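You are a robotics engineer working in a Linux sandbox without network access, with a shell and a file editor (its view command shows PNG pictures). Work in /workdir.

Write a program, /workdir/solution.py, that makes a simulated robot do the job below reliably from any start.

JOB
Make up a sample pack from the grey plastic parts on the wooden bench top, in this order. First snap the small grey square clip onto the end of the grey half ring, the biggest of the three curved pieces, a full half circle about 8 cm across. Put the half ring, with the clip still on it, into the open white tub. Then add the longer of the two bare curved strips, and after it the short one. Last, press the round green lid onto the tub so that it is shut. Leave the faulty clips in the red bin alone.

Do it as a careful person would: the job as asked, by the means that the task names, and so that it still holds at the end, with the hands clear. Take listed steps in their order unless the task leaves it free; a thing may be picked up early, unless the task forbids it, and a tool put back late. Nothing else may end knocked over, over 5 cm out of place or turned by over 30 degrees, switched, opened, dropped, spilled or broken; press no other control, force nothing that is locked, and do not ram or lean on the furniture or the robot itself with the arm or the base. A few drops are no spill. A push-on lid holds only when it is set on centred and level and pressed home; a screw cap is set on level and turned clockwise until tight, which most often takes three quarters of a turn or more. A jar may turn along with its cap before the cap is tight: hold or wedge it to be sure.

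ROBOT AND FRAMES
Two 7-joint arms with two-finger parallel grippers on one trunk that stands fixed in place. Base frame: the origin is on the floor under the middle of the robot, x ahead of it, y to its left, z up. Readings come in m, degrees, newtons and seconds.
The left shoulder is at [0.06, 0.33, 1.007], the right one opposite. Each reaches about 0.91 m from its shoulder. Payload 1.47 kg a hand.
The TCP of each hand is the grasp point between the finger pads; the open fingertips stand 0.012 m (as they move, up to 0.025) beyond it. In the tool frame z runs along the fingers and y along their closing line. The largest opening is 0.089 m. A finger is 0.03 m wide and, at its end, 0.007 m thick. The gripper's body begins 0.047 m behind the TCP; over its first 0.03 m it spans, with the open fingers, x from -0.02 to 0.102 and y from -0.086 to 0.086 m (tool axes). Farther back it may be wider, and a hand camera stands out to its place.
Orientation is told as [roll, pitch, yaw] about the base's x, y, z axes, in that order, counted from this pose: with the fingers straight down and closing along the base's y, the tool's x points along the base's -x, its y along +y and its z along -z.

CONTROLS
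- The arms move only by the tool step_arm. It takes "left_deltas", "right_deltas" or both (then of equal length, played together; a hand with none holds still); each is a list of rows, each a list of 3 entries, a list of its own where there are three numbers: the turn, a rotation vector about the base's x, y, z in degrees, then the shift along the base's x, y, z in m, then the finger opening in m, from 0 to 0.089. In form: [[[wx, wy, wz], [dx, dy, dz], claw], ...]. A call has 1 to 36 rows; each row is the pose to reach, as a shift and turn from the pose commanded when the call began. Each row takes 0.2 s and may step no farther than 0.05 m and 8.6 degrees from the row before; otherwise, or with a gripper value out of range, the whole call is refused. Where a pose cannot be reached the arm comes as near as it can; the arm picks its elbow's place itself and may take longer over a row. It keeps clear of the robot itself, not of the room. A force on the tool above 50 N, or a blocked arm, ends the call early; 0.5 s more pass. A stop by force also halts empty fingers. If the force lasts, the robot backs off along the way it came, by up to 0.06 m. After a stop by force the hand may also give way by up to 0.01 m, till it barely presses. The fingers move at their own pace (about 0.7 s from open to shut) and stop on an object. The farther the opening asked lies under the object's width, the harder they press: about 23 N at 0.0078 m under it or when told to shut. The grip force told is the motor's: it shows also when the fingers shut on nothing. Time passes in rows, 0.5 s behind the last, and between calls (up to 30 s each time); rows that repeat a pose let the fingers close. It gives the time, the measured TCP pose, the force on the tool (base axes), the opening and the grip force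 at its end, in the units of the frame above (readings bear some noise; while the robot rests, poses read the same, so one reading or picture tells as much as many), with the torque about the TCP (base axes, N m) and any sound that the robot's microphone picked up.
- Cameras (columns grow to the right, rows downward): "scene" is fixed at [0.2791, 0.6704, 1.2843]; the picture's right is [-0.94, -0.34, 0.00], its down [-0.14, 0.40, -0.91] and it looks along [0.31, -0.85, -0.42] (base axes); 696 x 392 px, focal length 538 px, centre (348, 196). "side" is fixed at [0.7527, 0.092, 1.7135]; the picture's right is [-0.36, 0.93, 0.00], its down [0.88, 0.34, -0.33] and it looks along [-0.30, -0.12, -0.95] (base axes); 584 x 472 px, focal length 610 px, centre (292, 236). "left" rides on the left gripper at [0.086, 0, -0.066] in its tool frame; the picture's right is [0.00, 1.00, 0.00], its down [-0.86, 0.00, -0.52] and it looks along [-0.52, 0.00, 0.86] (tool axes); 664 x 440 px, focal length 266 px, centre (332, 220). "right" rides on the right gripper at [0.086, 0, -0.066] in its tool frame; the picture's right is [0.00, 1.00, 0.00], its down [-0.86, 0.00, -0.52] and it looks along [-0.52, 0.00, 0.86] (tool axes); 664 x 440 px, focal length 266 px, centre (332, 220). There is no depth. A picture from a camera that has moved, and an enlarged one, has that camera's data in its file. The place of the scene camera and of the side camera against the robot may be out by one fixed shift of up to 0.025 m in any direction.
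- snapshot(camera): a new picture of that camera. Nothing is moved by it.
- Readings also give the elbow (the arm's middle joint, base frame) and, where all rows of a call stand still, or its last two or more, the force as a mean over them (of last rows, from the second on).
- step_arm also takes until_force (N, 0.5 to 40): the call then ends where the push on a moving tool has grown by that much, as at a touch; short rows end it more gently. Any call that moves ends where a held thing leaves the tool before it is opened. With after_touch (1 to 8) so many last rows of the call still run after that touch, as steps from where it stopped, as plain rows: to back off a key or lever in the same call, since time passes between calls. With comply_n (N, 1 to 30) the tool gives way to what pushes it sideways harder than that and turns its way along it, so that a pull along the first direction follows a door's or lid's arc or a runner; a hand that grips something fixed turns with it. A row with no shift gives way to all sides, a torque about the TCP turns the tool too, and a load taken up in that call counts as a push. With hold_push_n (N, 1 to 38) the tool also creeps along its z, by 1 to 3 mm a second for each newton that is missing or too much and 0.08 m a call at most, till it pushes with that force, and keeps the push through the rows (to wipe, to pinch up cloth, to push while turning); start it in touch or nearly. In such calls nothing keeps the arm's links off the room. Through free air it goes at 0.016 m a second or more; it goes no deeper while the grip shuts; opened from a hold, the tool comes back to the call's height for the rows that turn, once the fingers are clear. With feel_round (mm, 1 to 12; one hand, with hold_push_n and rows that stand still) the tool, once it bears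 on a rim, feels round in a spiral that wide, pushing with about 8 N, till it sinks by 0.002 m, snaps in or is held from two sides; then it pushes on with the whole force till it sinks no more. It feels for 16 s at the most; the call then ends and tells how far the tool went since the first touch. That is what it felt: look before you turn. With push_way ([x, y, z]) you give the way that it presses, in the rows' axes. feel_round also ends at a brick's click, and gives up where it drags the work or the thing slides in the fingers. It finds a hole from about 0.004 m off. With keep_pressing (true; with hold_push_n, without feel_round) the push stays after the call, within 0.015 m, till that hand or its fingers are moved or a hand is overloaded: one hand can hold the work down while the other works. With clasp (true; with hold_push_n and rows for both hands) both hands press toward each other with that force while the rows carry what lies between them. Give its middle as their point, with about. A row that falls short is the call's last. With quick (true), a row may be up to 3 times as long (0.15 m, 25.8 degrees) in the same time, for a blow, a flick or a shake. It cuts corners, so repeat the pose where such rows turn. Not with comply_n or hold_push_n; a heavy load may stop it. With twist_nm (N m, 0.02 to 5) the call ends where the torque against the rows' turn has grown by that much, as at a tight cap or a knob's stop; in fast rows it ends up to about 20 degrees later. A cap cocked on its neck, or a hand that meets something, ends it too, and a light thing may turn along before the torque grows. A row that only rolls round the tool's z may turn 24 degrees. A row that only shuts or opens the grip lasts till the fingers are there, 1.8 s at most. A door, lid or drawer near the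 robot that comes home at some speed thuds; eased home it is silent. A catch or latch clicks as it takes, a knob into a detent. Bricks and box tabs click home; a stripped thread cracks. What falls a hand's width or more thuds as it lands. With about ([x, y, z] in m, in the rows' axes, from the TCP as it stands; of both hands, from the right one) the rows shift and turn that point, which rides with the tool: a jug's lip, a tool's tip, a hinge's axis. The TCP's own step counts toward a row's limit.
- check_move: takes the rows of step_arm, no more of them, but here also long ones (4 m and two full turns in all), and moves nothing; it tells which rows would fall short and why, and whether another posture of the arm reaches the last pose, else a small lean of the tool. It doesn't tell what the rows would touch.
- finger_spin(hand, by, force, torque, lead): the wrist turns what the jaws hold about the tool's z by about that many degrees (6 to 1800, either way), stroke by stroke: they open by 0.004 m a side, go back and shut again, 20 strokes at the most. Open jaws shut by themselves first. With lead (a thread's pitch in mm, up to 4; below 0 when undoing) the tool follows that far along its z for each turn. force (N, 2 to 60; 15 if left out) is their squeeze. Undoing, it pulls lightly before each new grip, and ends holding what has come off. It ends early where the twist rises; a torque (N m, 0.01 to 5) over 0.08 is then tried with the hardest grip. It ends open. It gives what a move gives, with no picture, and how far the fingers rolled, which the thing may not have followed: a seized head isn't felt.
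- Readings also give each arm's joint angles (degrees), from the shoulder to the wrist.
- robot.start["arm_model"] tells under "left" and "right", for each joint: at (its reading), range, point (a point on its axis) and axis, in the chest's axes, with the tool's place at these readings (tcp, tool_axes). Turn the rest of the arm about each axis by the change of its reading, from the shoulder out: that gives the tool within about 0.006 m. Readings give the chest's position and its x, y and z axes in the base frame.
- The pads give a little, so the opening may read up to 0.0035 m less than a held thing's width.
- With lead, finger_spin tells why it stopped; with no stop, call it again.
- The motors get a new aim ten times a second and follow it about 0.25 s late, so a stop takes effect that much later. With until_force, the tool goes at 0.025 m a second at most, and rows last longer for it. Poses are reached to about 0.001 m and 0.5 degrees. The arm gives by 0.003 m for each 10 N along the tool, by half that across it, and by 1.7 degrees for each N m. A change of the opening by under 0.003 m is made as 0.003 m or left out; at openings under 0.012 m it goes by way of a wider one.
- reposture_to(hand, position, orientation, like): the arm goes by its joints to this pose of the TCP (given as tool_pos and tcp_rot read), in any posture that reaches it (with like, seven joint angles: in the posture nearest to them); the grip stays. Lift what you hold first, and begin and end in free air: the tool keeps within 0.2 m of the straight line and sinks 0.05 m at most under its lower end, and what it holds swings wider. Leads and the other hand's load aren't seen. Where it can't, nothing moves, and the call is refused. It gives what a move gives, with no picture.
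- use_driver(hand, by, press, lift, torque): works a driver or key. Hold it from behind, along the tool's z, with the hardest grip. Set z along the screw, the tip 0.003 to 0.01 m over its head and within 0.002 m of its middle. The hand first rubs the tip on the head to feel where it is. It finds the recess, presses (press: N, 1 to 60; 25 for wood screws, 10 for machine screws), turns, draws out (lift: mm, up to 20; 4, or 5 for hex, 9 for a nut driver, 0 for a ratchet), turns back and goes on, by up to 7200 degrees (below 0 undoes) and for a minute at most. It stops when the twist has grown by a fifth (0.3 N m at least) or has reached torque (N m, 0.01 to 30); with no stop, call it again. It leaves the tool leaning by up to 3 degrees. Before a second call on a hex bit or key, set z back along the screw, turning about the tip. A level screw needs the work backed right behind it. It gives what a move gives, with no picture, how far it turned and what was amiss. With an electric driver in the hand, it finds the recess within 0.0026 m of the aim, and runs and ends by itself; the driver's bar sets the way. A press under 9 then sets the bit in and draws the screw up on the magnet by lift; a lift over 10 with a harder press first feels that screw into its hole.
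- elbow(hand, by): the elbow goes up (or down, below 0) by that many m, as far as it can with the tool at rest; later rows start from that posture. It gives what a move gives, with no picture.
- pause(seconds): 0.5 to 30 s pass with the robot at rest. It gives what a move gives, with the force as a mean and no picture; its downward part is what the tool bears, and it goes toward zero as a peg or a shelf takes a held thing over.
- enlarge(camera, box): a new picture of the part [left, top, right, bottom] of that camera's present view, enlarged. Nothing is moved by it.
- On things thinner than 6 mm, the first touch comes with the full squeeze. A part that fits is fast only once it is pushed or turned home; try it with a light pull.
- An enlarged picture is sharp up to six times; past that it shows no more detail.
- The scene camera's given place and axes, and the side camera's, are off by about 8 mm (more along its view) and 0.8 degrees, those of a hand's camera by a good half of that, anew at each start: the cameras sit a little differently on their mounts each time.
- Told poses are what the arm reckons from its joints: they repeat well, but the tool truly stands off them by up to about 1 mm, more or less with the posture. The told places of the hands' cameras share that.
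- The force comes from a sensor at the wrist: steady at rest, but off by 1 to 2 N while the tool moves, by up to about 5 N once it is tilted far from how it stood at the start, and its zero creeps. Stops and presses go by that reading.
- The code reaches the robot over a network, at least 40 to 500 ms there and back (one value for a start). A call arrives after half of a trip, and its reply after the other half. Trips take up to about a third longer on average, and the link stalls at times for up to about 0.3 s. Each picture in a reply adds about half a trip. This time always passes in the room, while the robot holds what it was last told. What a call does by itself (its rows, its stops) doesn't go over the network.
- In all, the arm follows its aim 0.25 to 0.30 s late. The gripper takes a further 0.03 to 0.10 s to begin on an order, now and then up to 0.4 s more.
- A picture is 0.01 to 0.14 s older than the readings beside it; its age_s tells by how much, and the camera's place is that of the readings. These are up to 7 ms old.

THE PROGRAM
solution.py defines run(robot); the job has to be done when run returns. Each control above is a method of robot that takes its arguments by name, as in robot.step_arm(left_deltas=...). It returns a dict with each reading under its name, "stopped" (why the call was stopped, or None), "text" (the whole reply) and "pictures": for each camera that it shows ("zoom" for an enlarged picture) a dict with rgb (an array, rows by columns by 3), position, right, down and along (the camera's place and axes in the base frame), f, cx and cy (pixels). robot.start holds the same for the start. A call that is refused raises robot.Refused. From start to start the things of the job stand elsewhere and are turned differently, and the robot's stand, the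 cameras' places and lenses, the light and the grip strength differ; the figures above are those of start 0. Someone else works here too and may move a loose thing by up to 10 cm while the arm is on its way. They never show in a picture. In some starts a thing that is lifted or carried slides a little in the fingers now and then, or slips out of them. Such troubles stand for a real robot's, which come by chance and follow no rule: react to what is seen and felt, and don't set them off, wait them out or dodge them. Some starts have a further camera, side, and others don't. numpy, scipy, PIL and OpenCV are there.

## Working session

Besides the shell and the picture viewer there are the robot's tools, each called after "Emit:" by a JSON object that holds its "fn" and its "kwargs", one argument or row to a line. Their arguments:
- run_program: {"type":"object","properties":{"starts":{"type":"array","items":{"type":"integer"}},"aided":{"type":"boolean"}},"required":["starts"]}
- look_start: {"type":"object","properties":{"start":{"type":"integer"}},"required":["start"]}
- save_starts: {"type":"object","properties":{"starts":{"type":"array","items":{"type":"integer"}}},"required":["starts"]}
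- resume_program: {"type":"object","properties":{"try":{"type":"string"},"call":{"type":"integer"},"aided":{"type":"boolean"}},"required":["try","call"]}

Start 0 reads:
t: 0.0
left_tool_pos: [0.3583, 0.1581, 1.1809]
left_tcp_rot: [0.0, -0.1, -0.1]
left_wrist_force: [0.0, 0.0, 0.0]
left_ft_torque: [0.0, 0.0, 0.0]
left_opening: 0.0887
left_grasp_force: 0.0
left_joint angles: [67.5, -25.0, -25.9, 102.4, -10.9, 100.1, -138.3]
left_elbow: [0.0501, 0.4137, 1.2919]
right_tool_pos: [0.3585, -0.1568, 1.1067]
right_tcp_rot: [-0.2, 0.1, 0.1]
right_wrist_force: [0.0, 0.0, 0.0]
right_ft_torque: [0.0, 0.0, 0.0]
right_opening: 0.0887
right_grasp_force: 0.1
right_joint angles: [57.3, -27.0, -20.1, 117.8, -9.1, 88.0, -140.5]
right_elbow: [0.0269, -0.415, 1.2899]
chest position: [0.0001, 0.0, 1.0071]
chest axes: [[1.0, -0.0004, 0.0], [0.0004, 1.0, 0.0], [0.0, 0.0, 1.0]]
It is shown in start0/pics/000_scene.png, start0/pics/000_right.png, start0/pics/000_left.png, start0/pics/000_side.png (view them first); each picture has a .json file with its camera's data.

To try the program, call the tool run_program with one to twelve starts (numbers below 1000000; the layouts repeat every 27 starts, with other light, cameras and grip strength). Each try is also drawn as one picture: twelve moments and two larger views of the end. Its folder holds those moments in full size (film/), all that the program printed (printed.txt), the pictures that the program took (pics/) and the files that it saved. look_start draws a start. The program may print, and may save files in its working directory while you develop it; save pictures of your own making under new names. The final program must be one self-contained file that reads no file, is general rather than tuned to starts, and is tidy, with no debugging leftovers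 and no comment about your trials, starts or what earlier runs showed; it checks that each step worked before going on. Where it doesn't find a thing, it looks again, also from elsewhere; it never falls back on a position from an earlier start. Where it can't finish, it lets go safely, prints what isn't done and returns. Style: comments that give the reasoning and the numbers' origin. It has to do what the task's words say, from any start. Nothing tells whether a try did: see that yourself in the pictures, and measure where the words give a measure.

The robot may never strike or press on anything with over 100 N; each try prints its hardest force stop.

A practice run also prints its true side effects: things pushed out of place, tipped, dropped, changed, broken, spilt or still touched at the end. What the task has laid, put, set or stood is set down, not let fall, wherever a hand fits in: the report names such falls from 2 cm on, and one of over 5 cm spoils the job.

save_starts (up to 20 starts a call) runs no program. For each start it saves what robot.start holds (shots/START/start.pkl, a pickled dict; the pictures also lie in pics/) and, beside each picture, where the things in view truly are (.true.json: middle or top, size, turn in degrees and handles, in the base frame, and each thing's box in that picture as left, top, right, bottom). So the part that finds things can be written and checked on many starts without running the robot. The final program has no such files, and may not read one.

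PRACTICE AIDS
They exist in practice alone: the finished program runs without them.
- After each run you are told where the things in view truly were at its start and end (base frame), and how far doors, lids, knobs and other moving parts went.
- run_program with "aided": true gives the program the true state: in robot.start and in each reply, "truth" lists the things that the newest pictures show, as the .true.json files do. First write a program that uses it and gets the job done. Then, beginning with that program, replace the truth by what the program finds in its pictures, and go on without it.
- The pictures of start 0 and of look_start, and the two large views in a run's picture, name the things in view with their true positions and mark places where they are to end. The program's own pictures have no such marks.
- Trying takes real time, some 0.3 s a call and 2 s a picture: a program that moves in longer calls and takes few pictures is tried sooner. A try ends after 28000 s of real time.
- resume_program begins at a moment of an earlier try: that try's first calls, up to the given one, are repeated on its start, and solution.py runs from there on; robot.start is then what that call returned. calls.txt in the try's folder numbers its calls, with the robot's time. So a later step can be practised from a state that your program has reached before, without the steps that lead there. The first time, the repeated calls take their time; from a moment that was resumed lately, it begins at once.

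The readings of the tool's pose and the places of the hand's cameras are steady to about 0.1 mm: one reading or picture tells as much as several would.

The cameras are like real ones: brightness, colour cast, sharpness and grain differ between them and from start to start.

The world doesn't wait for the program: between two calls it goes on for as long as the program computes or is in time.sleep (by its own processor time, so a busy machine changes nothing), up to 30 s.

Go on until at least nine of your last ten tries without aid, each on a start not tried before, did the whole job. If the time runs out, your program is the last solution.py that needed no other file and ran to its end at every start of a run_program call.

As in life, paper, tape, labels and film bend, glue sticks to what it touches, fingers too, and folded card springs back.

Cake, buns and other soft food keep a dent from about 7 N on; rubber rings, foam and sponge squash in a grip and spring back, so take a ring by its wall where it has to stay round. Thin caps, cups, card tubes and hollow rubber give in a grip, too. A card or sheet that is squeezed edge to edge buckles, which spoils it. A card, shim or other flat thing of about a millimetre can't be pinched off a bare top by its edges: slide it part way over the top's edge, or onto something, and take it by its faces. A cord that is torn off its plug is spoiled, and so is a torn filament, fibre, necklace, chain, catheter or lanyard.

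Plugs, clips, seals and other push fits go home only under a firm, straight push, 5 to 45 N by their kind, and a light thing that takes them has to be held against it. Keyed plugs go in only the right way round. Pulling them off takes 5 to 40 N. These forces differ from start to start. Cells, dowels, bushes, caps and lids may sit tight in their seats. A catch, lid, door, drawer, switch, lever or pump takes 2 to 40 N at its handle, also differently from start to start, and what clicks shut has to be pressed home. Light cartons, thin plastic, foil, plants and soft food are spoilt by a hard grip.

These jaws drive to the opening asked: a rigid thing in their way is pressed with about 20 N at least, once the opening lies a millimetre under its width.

```bash
cd /workdir; ls -laR . | head -50; cat start0/pics/*.json; nproc; free -g; python3 -V; pip list 2>/dev/null
```

```text
.:
total 16
drwxr-xr-x  4 agent agent 4096 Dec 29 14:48 .
drwxr-xr-x 22 root  root  4096 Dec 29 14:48 ..
drwxr-xr-x  2 agent agent 4096 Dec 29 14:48 pics
drwxr-xr-x  3 agent agent 4096 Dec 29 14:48 start0

./pics:
total 8
drwxr-xr-x 2 agent agent 4096 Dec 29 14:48 .
drwxr-xr-x 4 agent agent 4096 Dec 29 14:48 ..

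./start0:
total 12
drwxr-xr-x 3 agent agent 4096 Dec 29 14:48 .
drwxr-xr-x 4 agent agent 4096 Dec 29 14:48 ..
drwxr-xr-x 2 agent agent 4096 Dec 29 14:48 pics

./start0/pics:
total 1716
drwxr-xr-x 2 agent agent   4096 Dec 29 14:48 .
drwxr-xr-x 3 agent agent   4096 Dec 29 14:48 ..
-rw-r--r-- 1 agent agent    197 Jan  1  1970 000_left.json
-rw-r--r-- 1 agent agent 471596 Jan  1  1970 000_left.png
-rw-r--r-- 1 agent agent    198 Jan  1  1970 000_right.json
-rw-r--r-- 1 agent agent 424257 Jan  1  1970 000_right.png
-rw-r--r-- 1 agent agent    197 Jan  1  1970 000_scene.json
-rw-r--r-- 1 agent agent 373927 Jan  1  1970 000_scene.png
-rw-r--r-- 1 agent agent    196 Jan  1  1970 000_side.json
-rw-r--r-- 1 agent agent 452296 Jan  1  1970 000_side.png
{"position": [0.2727, 0.1575, 1.2469], "right": [0.0028, 1.0, -0.0009], "down": [0.8552, -0.0021, 0.5184], "along": [0.5184, -0.0023, -0.8552], "f": 266.2, "cx": 332.0, "cy": 220.0, "age_s": 0.016}{"position": [0.2723, -0.1558, 1.1726], "right": [-0.0005, 1.0, -0.0041], "down": [0.8567, 0.0026, 0.5158], "along": [0.5158, -0.0033, -0.8567], "f": 266.2, "cx": 332.0, "cy": 220.0, "age_s": 0.024}{"position": [0.2791, 0.6704, 1.2843], "right": [-0.94, -0.3411, 0.0], "down": [-0.1438, 0.3963, -0.9068], "along": [0.3093, -0.8524, -0.4216], "f": 538.5, "cx": 348.0, "cy": 196.0, "age_s": 0.032}{"position": [0.7527, 0.092, 1.7135], "right": [-0.3607, 0.9327, 0.0], "down": [0.8815, 0.3409, -0.3267], "along": [-0.3048, -0.1178, -0.9451], "f": 610.4, "cx": 292.0, "cy": 236.0, "age_s": 0.02}2
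               total        used        free      shared  buff/cache   available
Mem:               3           0           3           0           0           3
Swap:              0           0           0
Python 3.13.15
```

View /workdir/start0/pics/000_scene.png

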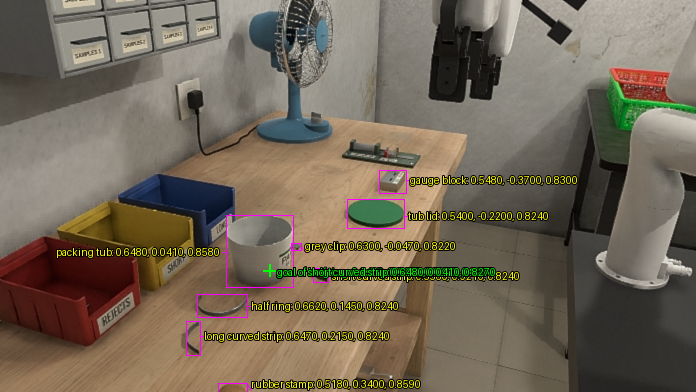

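View /workdir/start0/pics/000_side.png

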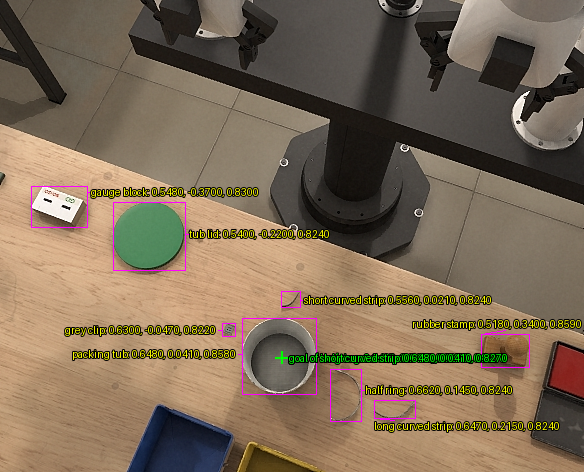

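View /workdir/start0/pics/000_left.png

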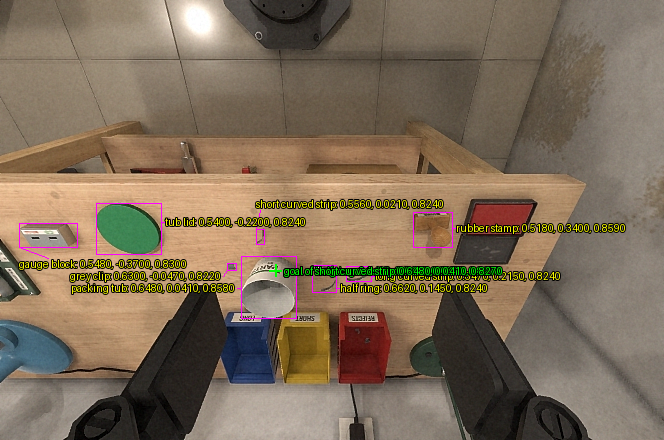

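View /workdir/start0/pics/000_right.png

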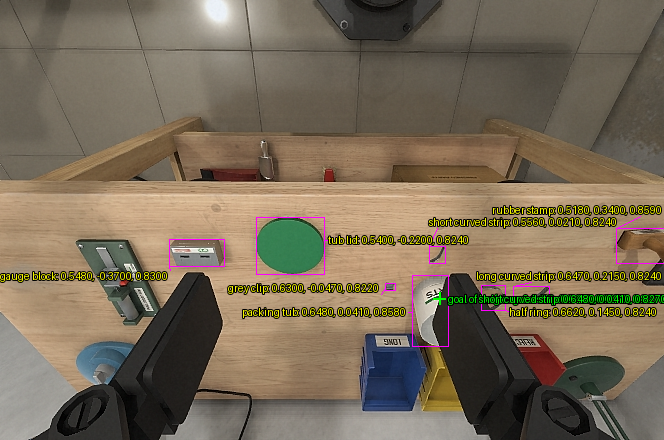

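Emit:
{"fn": "save_starts", "kwargs": {
  "starts": [0,1,2,3,4,5,6,7,8,9,10,11,12,13,14,15,16,17,18,19]
}}

```text
shots/0: start.pkl, pics/000_scene.true.json, pics/000_right.true.json, pics/000_left.true.json, pics/000_side.true.json
shots/1: start.pkl, pics/000_scene.true.json, pics/000_right.true.json, pics/000_left.true.json, pics/000_side.true.json
shots/2: start.pkl, pics/000_scene.true.json, pics/000_right.true.json, pics/000_left.true.json, pics/000_side.true.json
shots/3: start.pkl, pics/000_scene.true.json, pics/000_right.true.json, pics/000_left.true.json, pics/000_side.true.json
shots/4: start.pkl, pics/000_scene.true.json, pics/000_right.true.json, pics/000_left.true.json, pics/000_side.true.json
shots/5: start.pkl, pics/000_scene.true.json, pics/000_right.true.json, pics/000_left.true.json, pics/000_side.true.json
shots/6: start.pkl, pics/000_scene.true.json, pics/000_right.true.json, pics/000_left.true.json, pics/000_side.true.json
shots/7: start.pkl, pics/000_scene.true.json, pics/000_right.true.json, pics/000_left.true.json, pics/000_side.true.json
shots/8: start.pkl, pics/000_scene.true.json, pics/000_right.true.json, pics/000_left.true.json, pics/000_side.true.json
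shots/9: start.pkl, pics/000_scene.true.json, pics/000_right.true.json, pics/000_left.true.json, pics/000_side.true.json
shots/10: start.pkl, pics/000_scene.true.json, pics/000_right.true.json, pics/000_left.true.json, pics/000_side.true.json
shots/11: start.pkl, pics/000_scene.true.json, pics/000_right.true.json, pics/000_left.true.json, pics/000_side.true.json
shots/12: start.pkl, pics/000_scene.true.json, pics/000_right.true.json, pics/000_left.true.json, pics/000_side.true.json
shots/13: start.pkl, pics/000_scene.true.json, pics/000_right.true.json, pics/000_left.true.json, pics/000_side.true.json
shots/14: start.pkl, pics/000_scene.true.json, pics/000_right.true.json, pics/000_left.true.json, pics/000_side.true.json
shots/15: start.pkl, pics/000_scene.true.json, pics/000_right.true.json, pics/000_left.true.json, pics/000_side.true.json
shots/16: start.pkl, pics/000_scene.true.json, pics/000_right.true.json, pics/000_left.true.json, pics/000_side.true.json
shots/17: start.pkl, pics/000_scene.true.json, pics/000_right.true.json, pics/000_left.true.json, pics/000_side.true.json
shots/18: start.pkl, pics/000_scene.true.json, pics/000_right.true.json, pics/000_left.true.json, pics/000_side.true.json
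shots/19: start.pkl, pics/000_scene.true.json, pics/000_right.true.json, pics/000_left.true.json, pics/000_side.true.json
```

Emit:
{"fn": "save_starts", "kwargs": {
  "starts": [20,21,22,23,24,25,26]
}}

```text
shots/20: start.pkl, pics/000_scene.true.json, pics/000_right.true.json, pics/000_left.true.json, pics/000_side.true.json
shots/21: start.pkl, pics/000_scene.true.json, pics/000_right.true.json, pics/000_left.true.json, pics/000_side.true.json
shots/22: start.pkl, pics/000_scene.true.json, pics/000_right.true.json, pics/000_left.true.json, pics/000_side.true.json
shots/23: start.pkl, pics/000_scene.true.json, pics/000_right.true.json, pics/000_left.true.json, pics/000_side.true.json
shots/24: start.pkl, pics/000_scene.true.json, pics/000_right.true.json, pics/000_left.true.json, pics/000_side.true.json
shots/25: start.pkl, pics/000_scene.true.json, pics/000_right.true.json, pics/000_left.true.json, pics/000_side.true.json
shots/26: start.pkl, pics/000_scene.true.json, pics/000_right.true.json, pics/000_left.true.json, pics/000_side.true.json
```

```bash
cd /workdir; cat shots/0/pics/000_left.true.json; echo; python3 -c "
import pickle
d=pickle.load(open('shots/0/start.pkl','rb'))
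for k,v in d.items():
    if k=='pictures':
        for c,p in v.items(): print(c,{a:(b if a!='rgb' else b.shape) for a,b in p.items()})
    else: print(k,repr(v))
"; python3 -c "import cv2,scipy,numpy,PIL;print(cv2.__version__,scipy.__version__,numpy.__version__,PIL.__version__)"; python3 -c "import matplotlib; print(matplotlib.__version__)"
```

```text
{"time_s": 0.0, "things": [{"name": "half ring", "centre": [0.662, 0.145, 0.824], "size": [0.007, 0.068, 0.047], "yaw": -103.0, "tilt": 90, "foot_top_z": [0.82, 0.827], "box": [312, 265, 336, 292]}, {"name": "packing tub", "centre": [0.648, 0.041, 0.858], "size": [0.1, 0.098, 0.075], "yaw": -76.0, "tilt": 0, "foot_top_z": [0.82, 0.895], "box": [241, 256, 296, 318]}, {"name": "long curved strip", "centre": [0.647, 0.215, 0.824], "size": [0.007, 0.039, 0.047], "yaw": -168.0, "tilt": 90, "foot_top_z": [0.82, 0.827], "box": [346, 266, 371, 281]}, {"name": "short curved strip", "centre": [0.556, 0.021, 0.824], "size": [0.007, 0.014, 0.033], "yaw": -154.0, "tilt": 90, "foot_top_z": [0.82, 0.827], "box": [256, 229, 264, 244]}, {"name": "tub lid", "centre": [0.54, -0.22, 0.824], "size": [0.11, 0.11, 0.009], "yaw": 180.0, "tilt": 0, "foot_top_z": [0.82, 0.829], "box": [96, 203, 161, 254]}, {"name": "gauge block", "centre": [0.548, -0.37, 0.83], "size": [0.07, 0.04, 0.02], "yaw": -90.0, "tilt": 0, "foot_top_z": [0.82, 0.84], "box": [19, 223, 77, 247]}, {"name": "grey clip", "centre": [0.63, -0.047, 0.822], "size": [0.014, 0.004, 0.014], "yaw": 180.0, "tilt": 90, "foot_top_z": [0.82, 0.824], "box": [227, 263, 236, 270]}, {"name": "rubber stamp", "centre": [0.518, 0.34, 0.859], "size": [0.062, 0.032, 0.078], "yaw": -85.0, "tilt": 0, "foot_top_z": [0.82, 0.898], "handles": [[0.518, 0.34, 0.881]], "box": [413, 212, 452, 247]}]}
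stopped None
text 't: 0.0\nleft_tool_pos: [0.3583, 0.1581, 1.1809]\nleft_tcp_rot: [0.0, -0.1, -0.1]\nleft_wrist_force: [0.0, 0.0, 0.0]\nleft_ft_torque: [0.0, 0.0, 0.0]\nleft_opening: 0.0887\nleft_grasp_force: 0.0\nleft_joint angles: [67.5, -25.0, -25.9, 102.4, -10.9, 100.1, -138.3]\nleft_elbow: [0.0501, 0.4137, 1.2919]\nright_tool_pos: [0.3585, -0.1568, 1.1067]\nright_tcp_rot: [-0.2, 0.1, 0.1]\nright_wrist_force: [0.0, 0.0, 0.0]\nright_ft_torque: [0.0, 0.0, 0.0]\nright_opening: 0.0887\nright_grasp_force: 0.1\nright_joint angles: [57.3, -27.0, -20.1, 117.8, -9.1, 88.0, -140.5]\nright_elbow: [0.0269, -0.415, 1.2899]\nchest position: [0.0001, 0.0, 1.0071]\nchest axes: [[1.0, -0.0004, 0.0], [0.0004, 1.0, 0.0], [0.0, 0.0, 1.0]]'
t 0.0
left_tool_pos [0.3583, 0.1581, 1.1809]
left_tcp_rot [0.0, -0.1, -0.1]
left_wrist_force [0.0, 0.0, 0.0]
left_ft_torque [0.0, 0.0, 0.0]
left_opening 0.0887
left_grasp_force 0.0
left_joint angles [67.5, -25.0, -25.9, 102.4, -10.9, 100.1, -138.3]
left_elbow [0.0501, 0.4137, 1.2919]
right_tool_pos [0.3585, -0.1568, 1.1067]
right_tcp_rot [-0.2, 0.1, 0.1]
right_wrist_force [0.0, 0.0, 0.0]
right_ft_torque [0.0, 0.0, 0.0]
right_opening 0.0887
right_grasp_force 0.1
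right_joint angles [57.3, -27.0, -20.1, 117.8, -9.1, 88.0, -140.5]
right_elbow [0.0269, -0.415, 1.2899]
chest position [0.0001, 0.0, 1.0071]
chest axes [[1.0, -0.0004, 0.0], [0.0004, 1.0, 0.0], [0.0, 0.0, 1.0]]
scene {'position': array([0.2791, 0.6704, 1.2843]), 'right': array([-0.94  , -0.3411,  0.    ]), 'down': array([-0.1438,  0.3963, -0.9068]), 'along': array([ 0.3093, -0.8524, -0.4216]), 'f': 538.5, 'cx': 348.0, 'cy': 196.0, 'age_s': 0.032, 'rgb': (392, 696, 3)}
right {'position': array([ 0.2723, -0.1558,  1.1726]), 'right': array([-5.0e-04,  1.0e+00, -4.1e-03]), 'down': array([0.8567, 0.0026, 0.5158]), 'along': array([ 0.5158, -0.0033, -0.8567]), 'f': 266.2, 'cx': 332.0, 'cy': 220.0, 'age_s': 0.024, 'rgb': (440, 664, 3)}
left {'position': array([0.2727, 0.1575, 1.2469]), 'right': array([ 2.8e-03,  1.0e+00, -9.0e-04]), 'down': array([ 0.8552, -0.0021,  0.5184]), 'along': array([ 0.5184, -0.0023, -0.8552]), 'f': 266.2, 'cx': 332.0, 'cy': 220.0, 'age_s': 0.016, 'rgb': (440, 664, 3)}
side {'position': array([0.7527, 0.092 , 1.7135]), 'right': array([-0.3607,  0.9327,  0.    ]), 'down': array([ 0.8815,  0.3409, -0.3267]), 'along': array([-0.3048, -0.1178, -0.9451]), 'f': 610.4, 'cx': 292.0, 'cy': 236.0, 'age_s': 0.02, 'rgb': (472, 584, 3)}
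arm_model {'left': {'at': [67.46, -25.04, -25.9, 102.45, -10.87, 100.11, -138.3], 'range': [[-175.0, 175.0], [-116.0, 118.0], [-175.0, 175.0], [-3.0, 181.0], [-175.0, 175.0], [-95.0, 178.0], [-175.0, 175.0]], 'point': [[0.06, 0.33, 0.0], [0.06, 0.33, 0.0], [0.0125, 0.4445, 0.2655], [0.05, 0.4138, 0.2855], [0.3011, 0.209, 0.4208], [0.3011, 0.209, 0.4208], [0.3579, 0.1584, 0.3239]], 'axis': [[0.0, 0.0, -1.0], [0.9236, 0.3833, 0.0], [0.1622, -0.3909, -0.906], [0.6791, 0.7103, -0.1849], [-0.734, 0.6558, -0.1765], [0.6662, 0.7458, 0.0008], [-0.0013, 0.0001, 1.0]], 'slides': [False, False, False, False, False, False, False], 'tcp': [0.3581, 0.1583, 0.1741], 'tool_axes': [[-1.0, 0.0013, -0.0013], [0.0013, 1.0, -0.0001], [0.0013, -0.0001, -1.0]]}, 'right': {'at': [57.29, -27.05, -20.07, 117.84, -9.07, 88.02, -140.5], 'range': [[-175.0, 175.0], [-116.0, 118.0], [-175.0, 175.0], [-3.0, 181.0], [-175.0, 175.0], [-95.0, 178.0], [-175.0, 175.0]], 'point': [[0.06, -0.33, 0.0], [0.06, -0.33, 0.0], [-0.012, -0.4421, 0.261], [0.0269, -0.4149, 0.2834], [0.3005, -0.2041, 0.3467], [0.3005, -0.2041, 0.3467], [0.3589, -0.156, 0.2495]], 'axis': [[0.0, 0.0, 1.0], [-0.8415, 0.5403, 0.0], [-0.2457, -0.3826, 0.8906], [-0.6252, 0.7647, 0.1561], [0.7698, 0.6371, -0.0383], [-0.6376, 0.7703, -0.0015], [-0.002, -0.0035, -1.0]], 'slides': [False, False, False, False, False, False, False], 'tcp': [0.3586, -0.1565, 0.0997], 'tool_axes': [[-1.0, -0.002, 0.002], [-0.002, 1.0, -0.0035], [-0.002, -0.0035, -1.0]]}}
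4.12.0 1.16.1 2.3.5 12.3.0Traceback (most recent call last):
  File "<string>", line 1, in <module>
    import matplotlib; print(matplotlib.__version__)
    ^^^^^^^^^^^^^^^^^
ModuleNotFoundError: No module named 'matplotlib'
```

```bash
cd /workdir; cat > tab.py <<'E'
import json,glob,pickle
for s in range(27):
    T={}
    for f in glob.glob(f'shots/{s}/pics/*.true.json'):
        for t in json.load(open(f))['things']: T[t['name']]=t
    d=pickle.load(open(f'shots/{s}/start.pkl','rb'))
    print(s, list(d['pictures']), d['left_tool_pos'], d['right_tool_pos'], d['chest position'], round(d['pictures']['left']['f']))
    for n in ['half ring','grey clip','long curved strip','short curved strip','packing tub','tub lid']:
        t=T.get(n)
        print('    ',n, t and (t['centre'],t['size'],t['yaw'],t['tilt'])) 
    print('     others:',[(n,t['centre']) for n,t in T.items() if n not in ['half ring','grey clip','long curved strip','short curved strip','packing tub','tub lid']])
E
python3 tab.py
```

```text
0 ['scene', 'right', 'left', 'side'] [0.3583, 0.1581, 1.1809] [0.3585, -0.1568, 1.1067] [0.0001, 0.0, 1.0071] 266
     half ring ([0.662, 0.145, 0.824], [0.007, 0.068, 0.047], -103.0, 90)
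     grey clip ([0.63, -0.047, 0.822], [0.014, 0.004, 0.014], 180.0, 90)
     long curved strip ([0.647, 0.215, 0.824], [0.007, 0.039, 0.047], -168.0, 90)
     short curved strip ([0.556, 0.021, 0.824], [0.007, 0.014, 0.033], -154.0, 90)
     packing tub ([0.648, 0.041, 0.858], [0.1, 0.098, 0.075], -76.0, 0)
     tub lid ([0.54, -0.22, 0.824], [0.11, 0.11, 0.009], 180.0, 0)
     others: [('gauge block', [0.548, -0.37, 0.83]), ('rubber stamp', [0.518, 0.34, 0.859])]
1 ['scene', 'right', 'left', 'side'] [0.381, 0.0923, 1.1445] [0.3405, -0.1931, 1.163] [0.0, -0.0, 1.0071] 266
     half ring ([0.662, 0.145, 0.824], [0.007, 0.068, 0.047], -103.0, 90)
     grey clip ([0.63, -0.047, 0.822], [0.014, 0.004, 0.014], 180.0, 90)
     long curved strip ([0.647, 0.215, 0.824], [0.007, 0.039, 0.047], -168.0, 90)
     short curved strip ([0.556, 0.021, 0.824], [0.007, 0.014, 0.033], -154.0, 90)
     packing tub ([0.842, -0.281, 0.858], [0.1, 0.098, 0.075], -58.0, 0)
     tub lid ([0.54, -0.22, 0.824], [0.11, 0.11, 0.009], 180.0, 0)
     others: [('rubber stamp', [0.518, 0.34, 0.859]), ('gauge block', [0.548, -0.37, 0.83])]
2 ['scene', 'right', 'left', 'side'] [0.3634, 0.1462, 1.1774] [0.3541, -0.1677, 1.1069] [-0.0001, -0.0, 1.0071] 266
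     half ring ([0.712, 0.145, 0.824], [0.007, 0.068, 0.047], -103.0, 90)
     grey clip ([0.68, -0.047, 0.822], [0.014, 0.004, 0.014], 180.0, 90)
     long curved strip ([0.697, 0.215, 0.824], [0.007, 0.039, 0.047], -168.0, 90)
     short curved strip ([0.606, 0.021, 0.824], [0.007, 0.014, 0.033], -154.0, 90)
     packing tub ([0.922, -0.203, 0.858], [0.1, 0.098, 0.075], -136.0, 0)
     tub lid ([0.59, -0.22, 0.824], [0.11, 0.11, 0.009], -180.0, 0)
     others: [('gauge block', [0.598, -0.37, 0.83]), ('rubber stamp', [0.568, 0.34, 0.859])]
3 ['scene', 'right', 'left', 'side'] [0.3763, 0.1086, 1.189] [0.3481, -0.1788, 1.1264] [-0.0001, 0.0, 1.007] 266
     half ring ([0.662, 0.195, 0.824], [0.007, 0.068, 0.047], -103.0, 90)
     grey clip None
     long curved strip ([0.647, 0.265, 0.824], [0.007, 0.039, 0.047], -168.0, 90)
     short curved strip ([0.556, 0.071, 0.824], [0.007, 0.014, 0.033], -154.0, 90)
     packing tub ([0.788, -0.302, 0.858], [0.1, 0.098, 0.075], -86.0, 0)
     tub lid ([0.54, -0.17, 0.824], [0.11, 0.11, 0.009], 180.0, 0)
     others: [('gauge block', [0.548, -0.32, 0.83])]
4 ['scene', 'right', 'left', 'side'] [0.3632, 0.1464, 1.2084] [0.3408, -0.193, 1.1084] [0.0002, 0.0001, 1.007] 266
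     half ring ([0.662, 0.195, 0.824], [0.007, 0.068, 0.047], -103.0, 90)
     grey clip None
     long curved strip ([0.647, 0.265, 0.824], [0.007, 0.039, 0.047], -168.0, 90)
     short curved strip ([0.556, 0.071, 0.824], [0.007, 0.014, 0.033], -154.0, 90)
     packing tub ([0.822, -0.248, 0.858], [0.1, 0.098, 0.075], -24.0, 0)
     tub lid ([0.54, -0.17, 0.824], [0.11, 0.11, 0.009], 180.0, 0)
     others: [('gauge block', [0.548, -0.32, 0.83])]
5 ['scene', 'right', 'left', 'side'] [0.3734, 0.1176, 1.2094] [0.3973, -0.2367, 1.1102] [-0.0001, 0.0001, 1.0072] 266
     half ring ([0.662, 0.145, 0.824], [0.007, 0.068, 0.047], -103.0, 90)
     grey clip ([0.63, -0.047, 0.822], [0.014, 0.004, 0.014], 180.0, 90)
     long curved strip ([0.647, 0.215, 0.824], [0.007, 0.039, 0.047], -168.0, 90)
     short curved strip ([0.556, 0.021, 0.824], [0.007, 0.014, 0.033], -154.0, 90)
     packing tub ([0.74, -0.383, 0.858], [0.1, 0.098, 0.075], -120.0, 0)
     tub lid ([0.54, -0.22, 0.824], [0.11, 0.11, 0.009], -180.0, 0)
     others: [('gauge block', [0.548, -0.37, 0.83]), ('red peak marker', [0.601, -0.501, 0.839]), ('pull tester fork', [0.598, -0.52, 0.839]), ('rubber stamp', [0.518, 0.34, 0.859])]
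6 ['scene', 'right', 'left', 'side'] [0.3563, 0.1624, 1.1833] [0.3565, -0.1628, 1.2136] [0.0001, 0.0, 1.0069] 266
     half ring ([0.662, 0.145, 0.824], [0.007, 0.068, 0.047], -103.0, 90)
     grey clip None
     long curved strip ([0.647, 0.215, 0.824], [0.007, 0.039, 0.047], -168.0, 90)
     short curved strip ([0.556, 0.021, 0.824], [0.007, 0.014, 0.033], -154.0, 90)
     packing tub ([0.528, -0.097, 0.858], [0.1, 0.098, 0.075], 92.0, 0)
     tub lid ([0.54, -0.22, 0.824], [0.11, 0.11, 0.009], 180.0, 0)
     others: [('rubber stamp', [0.518, 0.34, 0.859])]
7 ['scene', 'right', 'left', 'side'] [0.3716, 0.1221, 1.157] [0.3463, -0.1829, 1.1404] [0.0001, 0.0, 1.0069] 266
     half ring ([0.662, 0.145, 0.824], [0.007, 0.068, 0.047], -103.0, 90)
     grey clip ([0.63, -0.047, 0.822], [0.014, 0.004, 0.014], 180.0, 90)
     long curved strip ([0.647, 0.215, 0.824], [0.007, 0.039, 0.047], -168.0, 90)
     short curved strip ([0.556, 0.021, 0.824], [0.007, 0.014, 0.033], -154.0, 90)
     packing tub ([0.811, -0.271, 0.858], [0.1, 0.098, 0.075], 67.0, 0)
     tub lid ([0.54, -0.22, 0.824], [0.11, 0.11, 0.009], 180.0, 0)
     others: [('rubber stamp', [0.518, 0.34, 0.859]), ('gauge block', [0.548, -0.37, 0.83])]
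8 ['scene', 'right', 'left', 'side'] [0.3952, 0.5494, 1.1239] [0.378, -0.2669, 1.1138] [-0.0001, 0.0, 1.0069] 266
     half ring ([0.662, 0.095, 0.824], [0.007, 0.068, 0.047], -103.0, 90)
     grey clip ([0.63, -0.097, 0.822], [0.014, 0.004, 0.014], 180.0, 90)
     long curved strip ([0.647, 0.165, 0.824], [0.007, 0.039, 0.047], -168.0, 90)
     short curved strip ([0.556, -0.029, 0.824], [0.007, 0.014, 0.033], -154.0, 90)
     packing tub ([0.786, -0.268, 0.858], [0.1, 0.098, 0.075], -175.0, 0)
     tub lid ([0.54, -0.27, 0.824], [0.11, 0.11, 0.009], 180.0, 0)
     others: [('ink pad', [0.548, 0.41, 0.828]), ('gauge block', [0.548, -0.42, 0.83]), ('rubber stamp', [0.518, 0.29, 0.859])]
9 ['scene', 'right', 'left', 'side'] [0.3575, 0.5983, 1.1115] [0.3645, -0.1433, 1.1318] [0.0001, -0.0, 1.007] 266
     half ring ([0.712, 0.195, 0.824], [0.007, 0.068, 0.047], -103.0, 90)
     grey clip None
     long curved strip ([0.697, 0.265, 0.824], [0.007, 0.039, 0.047], -168.0, 90)
     short curved strip ([0.606, 0.071, 0.824], [0.007, 0.014, 0.033], -154.0, 90)
     packing tub ([0.816, -0.158, 0.858], [0.1, 0.098, 0.075], -151.0, 0)
     tub lid ([0.59, -0.17, 0.824], [0.11, 0.11, 0.009], 180.0, 0)
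     others: [('ink pad', [0.598, 0.51, 0.828]), ('rubber stamp', [0.568, 0.39, 0.859]), ('gauge block', [0.598, -0.32, 0.83])]
10 ['scene', 'right', 'left', 'side'] [0.3729, 0.1199, 1.2075] [0.3588, -0.1572, 1.1945] [0.0, -0.0002, 1.0069] 266
     half ring ([0.712, 0.095, 0.824], [0.007, 0.068, 0.047], -103.0, 90)
     grey clip None
     long curved strip ([0.697, 0.165, 0.824], [0.007, 0.039, 0.047], -168.0, 90)
     short curved strip ([0.606, -0.029, 0.824], [0.007, 0.014, 0.033], -154.0, 90)
     packing tub ([0.602, -0.118, 0.858], [0.1, 0.098, 0.075], 158.0, 0)
     tub lid ([0.59, -0.27, 0.824], [0.11, 0.11, 0.009], 180.0, 0)
     others: [('rubber stamp', [0.568, 0.29, 0.859])]
11 ['scene', 'right', 'left', 'side'] [0.388, 0.5594, 1.1191] [0.3173, -0.2298, 1.1953] [0.0001, 0.0001, 1.0069] 266
     half ring ([0.712, 0.095, 0.824], [0.007, 0.068, 0.047], -103.0, 90)
     grey clip None
     long curved strip ([0.697, 0.165, 0.824], [0.007, 0.039, 0.047], -168.0, 90)
     short curved strip ([0.606, -0.029, 0.824], [0.007, 0.014, 0.033], -154.0, 90)
     packing tub ([0.824, -0.232, 0.858], [0.1, 0.098, 0.075], 111.0, 0)
     tub lid None
     others: [('ink pad', [0.598, 0.41, 0.828]), ('rubber stamp', [0.568, 0.29, 0.859])]
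12 ['scene', 'right', 'left', 'side'] [0.3746, 0.1155, 1.1747] [0.3278, -0.2147, 1.142] [0.0002, 0.0001, 1.0071] 266
     half ring ([0.662, 0.145, 0.824], [0.007, 0.068, 0.047], -103.0, 90)
     grey clip None
     long curved strip ([0.647, 0.215, 0.824], [0.007, 0.039, 0.047], -168.0, 90)
     short curved strip ([0.556, 0.021, 0.824], [0.007, 0.014, 0.033], -154.0, 90)
     packing tub ([0.747, -0.277, 0.858], [0.1, 0.098, 0.075], 120.0, 0)
     tub lid ([0.54, -0.22, 0.824], [0.11, 0.11, 0.009], 180.0, 0)
     others: [('gauge block', [0.548, -0.37, 0.83]), ('rubber stamp', [0.518, 0.34, 0.859])]
13 ['scene', 'right', 'left', 'side'] [0.3793, 0.1003, 1.198] [0.3587, -0.1566, 1.1078] [0.0001, -0.0001, 1.007] 266
     half ring ([0.662, 0.195, 0.824], [0.007, 0.068, 0.047], -103.0, 90)
     grey clip ([0.63, 0.003, 0.822], [0.014, 0.004, 0.014], 180.0, 90)
     long curved strip ([0.647, 0.265, 0.824], [0.007, 0.039, 0.047], -168.0, 90)
     short curved strip ([0.556, 0.071, 0.824], [0.007, 0.014, 0.033], -154.0, 90)
     packing tub ([0.762, -0.218, 0.858], [0.1, 0.098, 0.075], 40.0, 0)
     tub lid ([0.54, -0.17, 0.824], [0.11, 0.11, 0.009], 180.0, 0)
     others: [('gauge block', [0.548, -0.32, 0.83])]
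14 ['scene', 'right', 'left', 'side'] [0.3733, 0.1185, 1.1656] [0.3384, -0.1962, 1.1239] [0.0001, -0.0, 1.0071] 266
     half ring ([0.662, 0.095, 0.824], [0.007, 0.068, 0.047], -103.0, 90)
     grey clip ([0.63, -0.097, 0.822], [0.014, 0.004, 0.014], 180.0, 90)
     long curved strip ([0.647, 0.165, 0.824], [0.007, 0.039, 0.047], -168.0, 90)
     short curved strip ([0.556, -0.029, 0.824], [0.007, 0.014, 0.033], -154.0, 90)
     packing tub ([0.905, -0.257, 0.858], [0.1, 0.098, 0.075], 39.0, 0)
     tub lid ([0.54, -0.27, 0.824], [0.11, 0.11, 0.009], 180.0, 0)
     others: [('rubber stamp', [0.518, 0.29, 0.859]), ('gauge block', [0.548, -0.42, 0.83])]
15 ['scene', 'right', 'left', 'side'] [0.3989, 0.5439, 1.125] [0.3624, -0.2872, 1.1158] [0.0, 0.0, 1.007] 266
     half ring ([0.662, 0.145, 0.824], [0.007, 0.068, 0.047], -103.0, 90)
     grey clip None
     long curved strip ([0.647, 0.215, 0.824], [0.007, 0.039, 0.047], -168.0, 90)
     short curved strip ([0.556, 0.021, 0.824], [0.007, 0.014, 0.033], -154.0, 90)
     packing tub ([0.746, -0.377, 0.858], [0.1, 0.098, 0.075], -179.0, 0)
     tub lid ([0.54, -0.22, 0.824], [0.11, 0.11, 0.009], 180.0, 0)
     others: [('ink pad', [0.548, 0.46, 0.828]), ('gauge block', [0.548, -0.37, 0.83]), ('rubber stamp', [0.518, 0.34, 0.859]), ('red peak marker', [0.601, -0.502, 0.839]), ('pull tester fork', [0.597, -0.52, 0.839])]
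16 ['scene', 'right', 'left', 'side'] [0.3816, 0.0876, 1.1699] [0.3414, -0.1909, 1.2151] [-0.0, -0.0001, 1.0069] 266
     half ring ([0.662, 0.145, 0.824], [0.007, 0.068, 0.047], -103.0, 90)
     grey clip ([0.63, -0.047, 0.822], [0.014, 0.004, 0.014], 180.0, 90)
     long curved strip ([0.647, 0.215, 0.824], [0.007, 0.039, 0.047], -168.0, 90)
     short curved strip ([0.556, 0.021, 0.824], [0.007, 0.014, 0.033], -154.0, 90)
     packing tub ([0.757, -0.227, 0.858], [0.1, 0.098, 0.075], -148.0, 0)
     tub lid ([0.54, -0.22, 0.824], [0.11, 0.11, 0.009], 180.0, 0)
     others: [('rubber stamp', [0.518, 0.34, 0.859])]
17 ['scene', 'right', 'left', 'side'] [0.3912, 0.0203, 1.1916] [0.3692, -0.2791, 1.1378] [0.0001, 0.0, 1.0069] 266
     half ring ([0.662, 0.095, 0.824], [0.007, 0.068, 0.047], -103.0, 90)
     grey clip ([0.63, -0.097, 0.822], [0.014, 0.004, 0.014], 180.0, 90)
     long curved strip ([0.647, 0.165, 0.824], [0.007, 0.039, 0.047], -168.0, 90)
     short curved strip ([0.556, -0.029, 0.824], [0.007, 0.014, 0.033], -154.0, 90)
     packing tub ([0.74, -0.43, 0.858], [0.1, 0.098, 0.075], -174.0, 0)
     tub lid ([0.54, -0.27, 0.824], [0.11, 0.11, 0.009], 180.0, 0)
     others: [('gauge block', [0.548, -0.42, 0.83])]
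18 ['scene', 'right', 'left', 'side'] [0.3669, 0.1369, 1.1504] [0.3465, -0.1847, 1.1089] [-0.0, -0.0001, 1.0069] 266
     half ring ([0.662, 0.195, 0.824], [0.007, 0.068, 0.047], -103.0, 90)
     grey clip ([0.63, 0.003, 0.822], [0.014, 0.004, 0.014], 180.0, 90)
     long curved strip ([0.647, 0.265, 0.824], [0.007, 0.039, 0.047], -168.0, 90)
     short curved strip ([0.556, 0.071, 0.824], [0.007, 0.014, 0.033], -154.0, 90)
     packing tub ([0.684, -0.249, 0.858], [0.1, 0.098, 0.075], -51.0, 0)
     tub lid ([0.54, -0.17, 0.824], [0.11, 0.11, 0.009], 180.0, 0)
     others: [('gauge block', [0.548, -0.32, 0.83]), ('rubber stamp', [0.518, 0.39, 0.859])]
19 ['scene', 'right', 'left', 'side'] [0.3751, 0.114, 1.1711] [0.3615, -0.1511, 1.1989] [-0.0, 0.0001, 1.007] 266
     half ring ([0.662, 0.195, 0.824], [0.007, 0.068, 0.047], -103.0, 90)
     grey clip ([0.63, 0.003, 0.822], [0.014, 0.004, 0.014], 180.0, 90)
     long curved strip ([0.647, 0.265, 0.824], [0.007, 0.039, 0.047], -168.0, 90)
     short curved strip ([0.556, 0.071, 0.824], [0.007, 0.014, 0.033], -154.0, 90)
     packing tub ([0.784, -0.214, 0.858], [0.1, 0.098, 0.075], -76.0, 0)
     tub lid ([0.54, -0.17, 0.824], [0.11, 0.11, 0.009], 180.0, 0)
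     others: [('gauge block', [0.548, -0.32, 0.83]), ('rubber stamp', [0.518, 0.39, 0.859])]
20 ['scene', 'right', 'left', 'side'] [0.3621, 0.5937, 1.1132] [0.3417, -0.1913, 1.1707] [-0.0001, -0.0001, 1.007] 266
     half ring ([0.662, 0.195, 0.824], [0.007, 0.068, 0.047], -103.0, 90)
     grey clip None
     long curved strip ([0.647, 0.265, 0.824], [0.007, 0.039, 0.047], -168.0, 90)
     short curved strip ([0.556, 0.071, 0.824], [0.007, 0.014, 0.033], -154.0, 90)
     packing tub ([0.874, -0.187, 0.858], [0.1, 0.098, 0.075], -19.0, 0)
     tub lid ([0.54, -0.17, 0.824], [0.11, 0.11, 0.009], 180.0, 0)
     others: [('ink pad', [0.548, 0.51, 0.828]), ('rubber stamp', [0.518, 0.39, 0.859]), ('gauge block', [0.548, -0.32, 0.83])]
21 ['scene', 'right', 'left', 'side'] [0.3722, 0.1219, 1.1636] [0.3305, -0.2099, 1.1884] [-0.0, -0.0001, 1.007] 266
     half ring ([0.662, 0.145, 0.824], [0.007, 0.068, 0.047], -103.0, 90)
     grey clip None
     long curved strip ([0.647, 0.215, 0.824], [0.007, 0.039, 0.047], -168.0, 90)
     short curved strip ([0.556, 0.021, 0.824], [0.007, 0.014, 0.033], -154.0, 90)
     packing tub ([0.673, -0.33, 0.858], [0.1, 0.098, 0.075], -67.0, 0)
     tub lid ([0.54, -0.22, 0.824], [0.11, 0.11, 0.009], 180.0, 0)
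     others: [('rubber stamp', [0.518, 0.34, 0.859]), ('gauge block', [0.548, -0.37, 0.83])]
22 ['scene', 'right', 'left', 'side'] [0.3739, 0.117, 1.208] [0.3672, -0.1367, 1.1612] [0.0, 0.0001, 1.0071] 266
     half ring ([0.662, 0.195, 0.824], [0.007, 0.068, 0.047], -103.0, 90)
     grey clip None
     long curved strip ([0.647, 0.265, 0.824], [0.007, 0.039, 0.047], -168.0, 90)
     short curved strip ([0.556, 0.071, 0.824], [0.007, 0.014, 0.033], -154.0, 90)
     packing tub ([0.69, -0.15, 0.858], [0.1, 0.098, 0.075], 61.0, 0)
     tub lid ([0.54, -0.17, 0.824], [0.11, 0.11, 0.009], 180.0, 0)
     others: [('gauge block', [0.548, -0.32, 0.83])]
23 ['scene', 'right', 'left', 'side'] [0.3622, 0.1487, 1.1994] [0.3675, -0.1356, 1.1208] [0.0, 0.0001, 1.007] 266
     half ring ([0.662, 0.195, 0.824], [0.007, 0.068, 0.047], -103.0, 90)
     grey clip ([0.63, 0.003, 0.822], [0.014, 0.004, 0.014], 180.0, 90)
     long curved strip ([0.647, 0.265, 0.824], [0.007, 0.039, 0.047], -168.0, 90)
     short curved strip ([0.556, 0.071, 0.824], [0.007, 0.014, 0.033], -154.0, 90)
     packing tub ([0.727, -0.209, 0.858], [0.1, 0.098, 0.075], -148.0, 0)
     tub lid ([0.54, -0.17, 0.824], [0.11, 0.11, 0.009], -180.0, 0)
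     others: [('gauge block', [0.548, -0.32, 0.83])]
24 ['scene', 'right', 'left', 'side'] [0.4612, 0.6539, 1.1256] [0.3583, -0.1583, 1.1421] [-0.0002, 0.0003, 1.007] 266
     half ring ([0.662, 0.195, 0.824], [0.007, 0.068, 0.047], -103.0, 90)
     grey clip ([0.63, 0.003, 0.822], [0.014, 0.004, 0.014], 180.0, 90)
     long curved strip ([0.647, 0.265, 0.824], [0.007, 0.039, 0.047], -168.0, 90)
     short curved strip ([0.556, 0.071, 0.824], [0.007, 0.014, 0.033], -154.0, 90)
     packing tub ([0.874, -0.26, 0.858], [0.1, 0.098, 0.075], -129.0, 0)
     tub lid ([0.54, -0.17, 0.824], [0.11, 0.11, 0.009], 180.0, 0)
     others: [('ink pad', [0.548, 0.51, 0.828]), ('rubber stamp', [0.518, 0.39, 0.859]), ('gauge block', [0.548, -0.32, 0.83])]
25 ['scene', 'right', 'left', 'side'] [0.3738, 0.1147, 1.1932] [0.3347, -0.2023, 1.2107] [0.0001, -0.0001, 1.0071] 266
     half ring ([0.662, 0.145, 0.824], [0.007, 0.068, 0.047], -103.0, 90)
     grey clip None
     long curved strip ([0.647, 0.215, 0.824], [0.007, 0.039, 0.047], -168.0, 90)
     short curved strip ([0.556, 0.021, 0.824], [0.007, 0.014, 0.033], -154.0, 90)
     packing tub ([0.693, -0.368, 0.858], [0.1, 0.098, 0.075], 133.0, 0)
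     tub lid ([0.54, -0.22, 0.824], [0.11, 0.11, 0.009], 180.0, 0)
     others: [('rubber stamp', [0.518, 0.34, 0.859])]
26 ['scene', 'right', 'left', 'side'] [0.4655, 0.6495, 1.1206] [0.3443, -0.1858, 1.135] [0.0001, -0.0, 1.0071] 266
     half ring ([0.712, 0.145, 0.824], [0.007, 0.068, 0.047], -103.0, 90)
     grey clip None
     long curved strip ([0.697, 0.215, 0.824], [0.007, 0.039, 0.047], -168.0, 90)
     short curved strip ([0.606, 0.021, 0.824], [0.007, 0.014, 0.033], -154.0, 90)
     packing tub ([0.743, -0.195, 0.858], [0.1, 0.098, 0.075], 38.0, 0)
     tub lid ([0.59, -0.22, 0.824], [0.11, 0.11, 0.009], 180.0, 0)
     others: [('ink pad', [0.598, 0.46, 0.828]), ('rubber stamp', [0.568, 0.34, 0.859]), ('gauge block', [0.598, -0.37, 0.83])]
```

```bash
cd /workdir; mkdir -p v; cat > mont.py <<'E'
import sys,cv2,numpy as np
def mont(files,out,cols=3,scale=1.0,labels=None):
    ims=[cv2.imread(f) if isinstance(f,str) else f for f in files]
    ims=[cv2.resize(i,None,fx=scale,fy=scale,interpolation=cv2.INTER_AREA if scale<1 else cv2.INTER_CUBIC) for i in ims]
    h=max(i.shape[0] for i in ims);w=max(i.shape[1] for i in ims)
    rows=(len(ims)+cols-1)//cols
    M=np.zeros((rows*h,cols*w,3),np.uint8)
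    for k,i in enumerate(ims):
        if i.ndim==2: i=cv2.cvtColor(i,cv2.COLOR_GRAY2BGR)
        i=i.copy()
        l=labels[k] if labels else (files[k].split('/')[-1] if isinstance(files[k],str) else str(k))
        cv2.putText(i,str(l),(3,14),0,0.45,(0,255,255),1)
        M[k//cols*h:k//cols*h+i.shape[0],k%cols*w:k%cols*w+i.shape[1]]=i
    cv2.imwrite(out,M)
if __name__=='__main__':
    mont(sys.argv[4:],sys.argv[1],int(sys.argv[2]),float(sys.argv[3]))
E
python3 -c "
from mont import mont
S=[1,2,3,5,6,8,10,14,17,20,24,25]
mont([f'shots/{s}/pics/000_side.png' for s in S],'v/a.png',4,0.8,S)
mont([f'shots/{s}/pics/000_scene.png' for s in S],'v/b.png',3,0.8,S)
"
```

```text
(no output)
```

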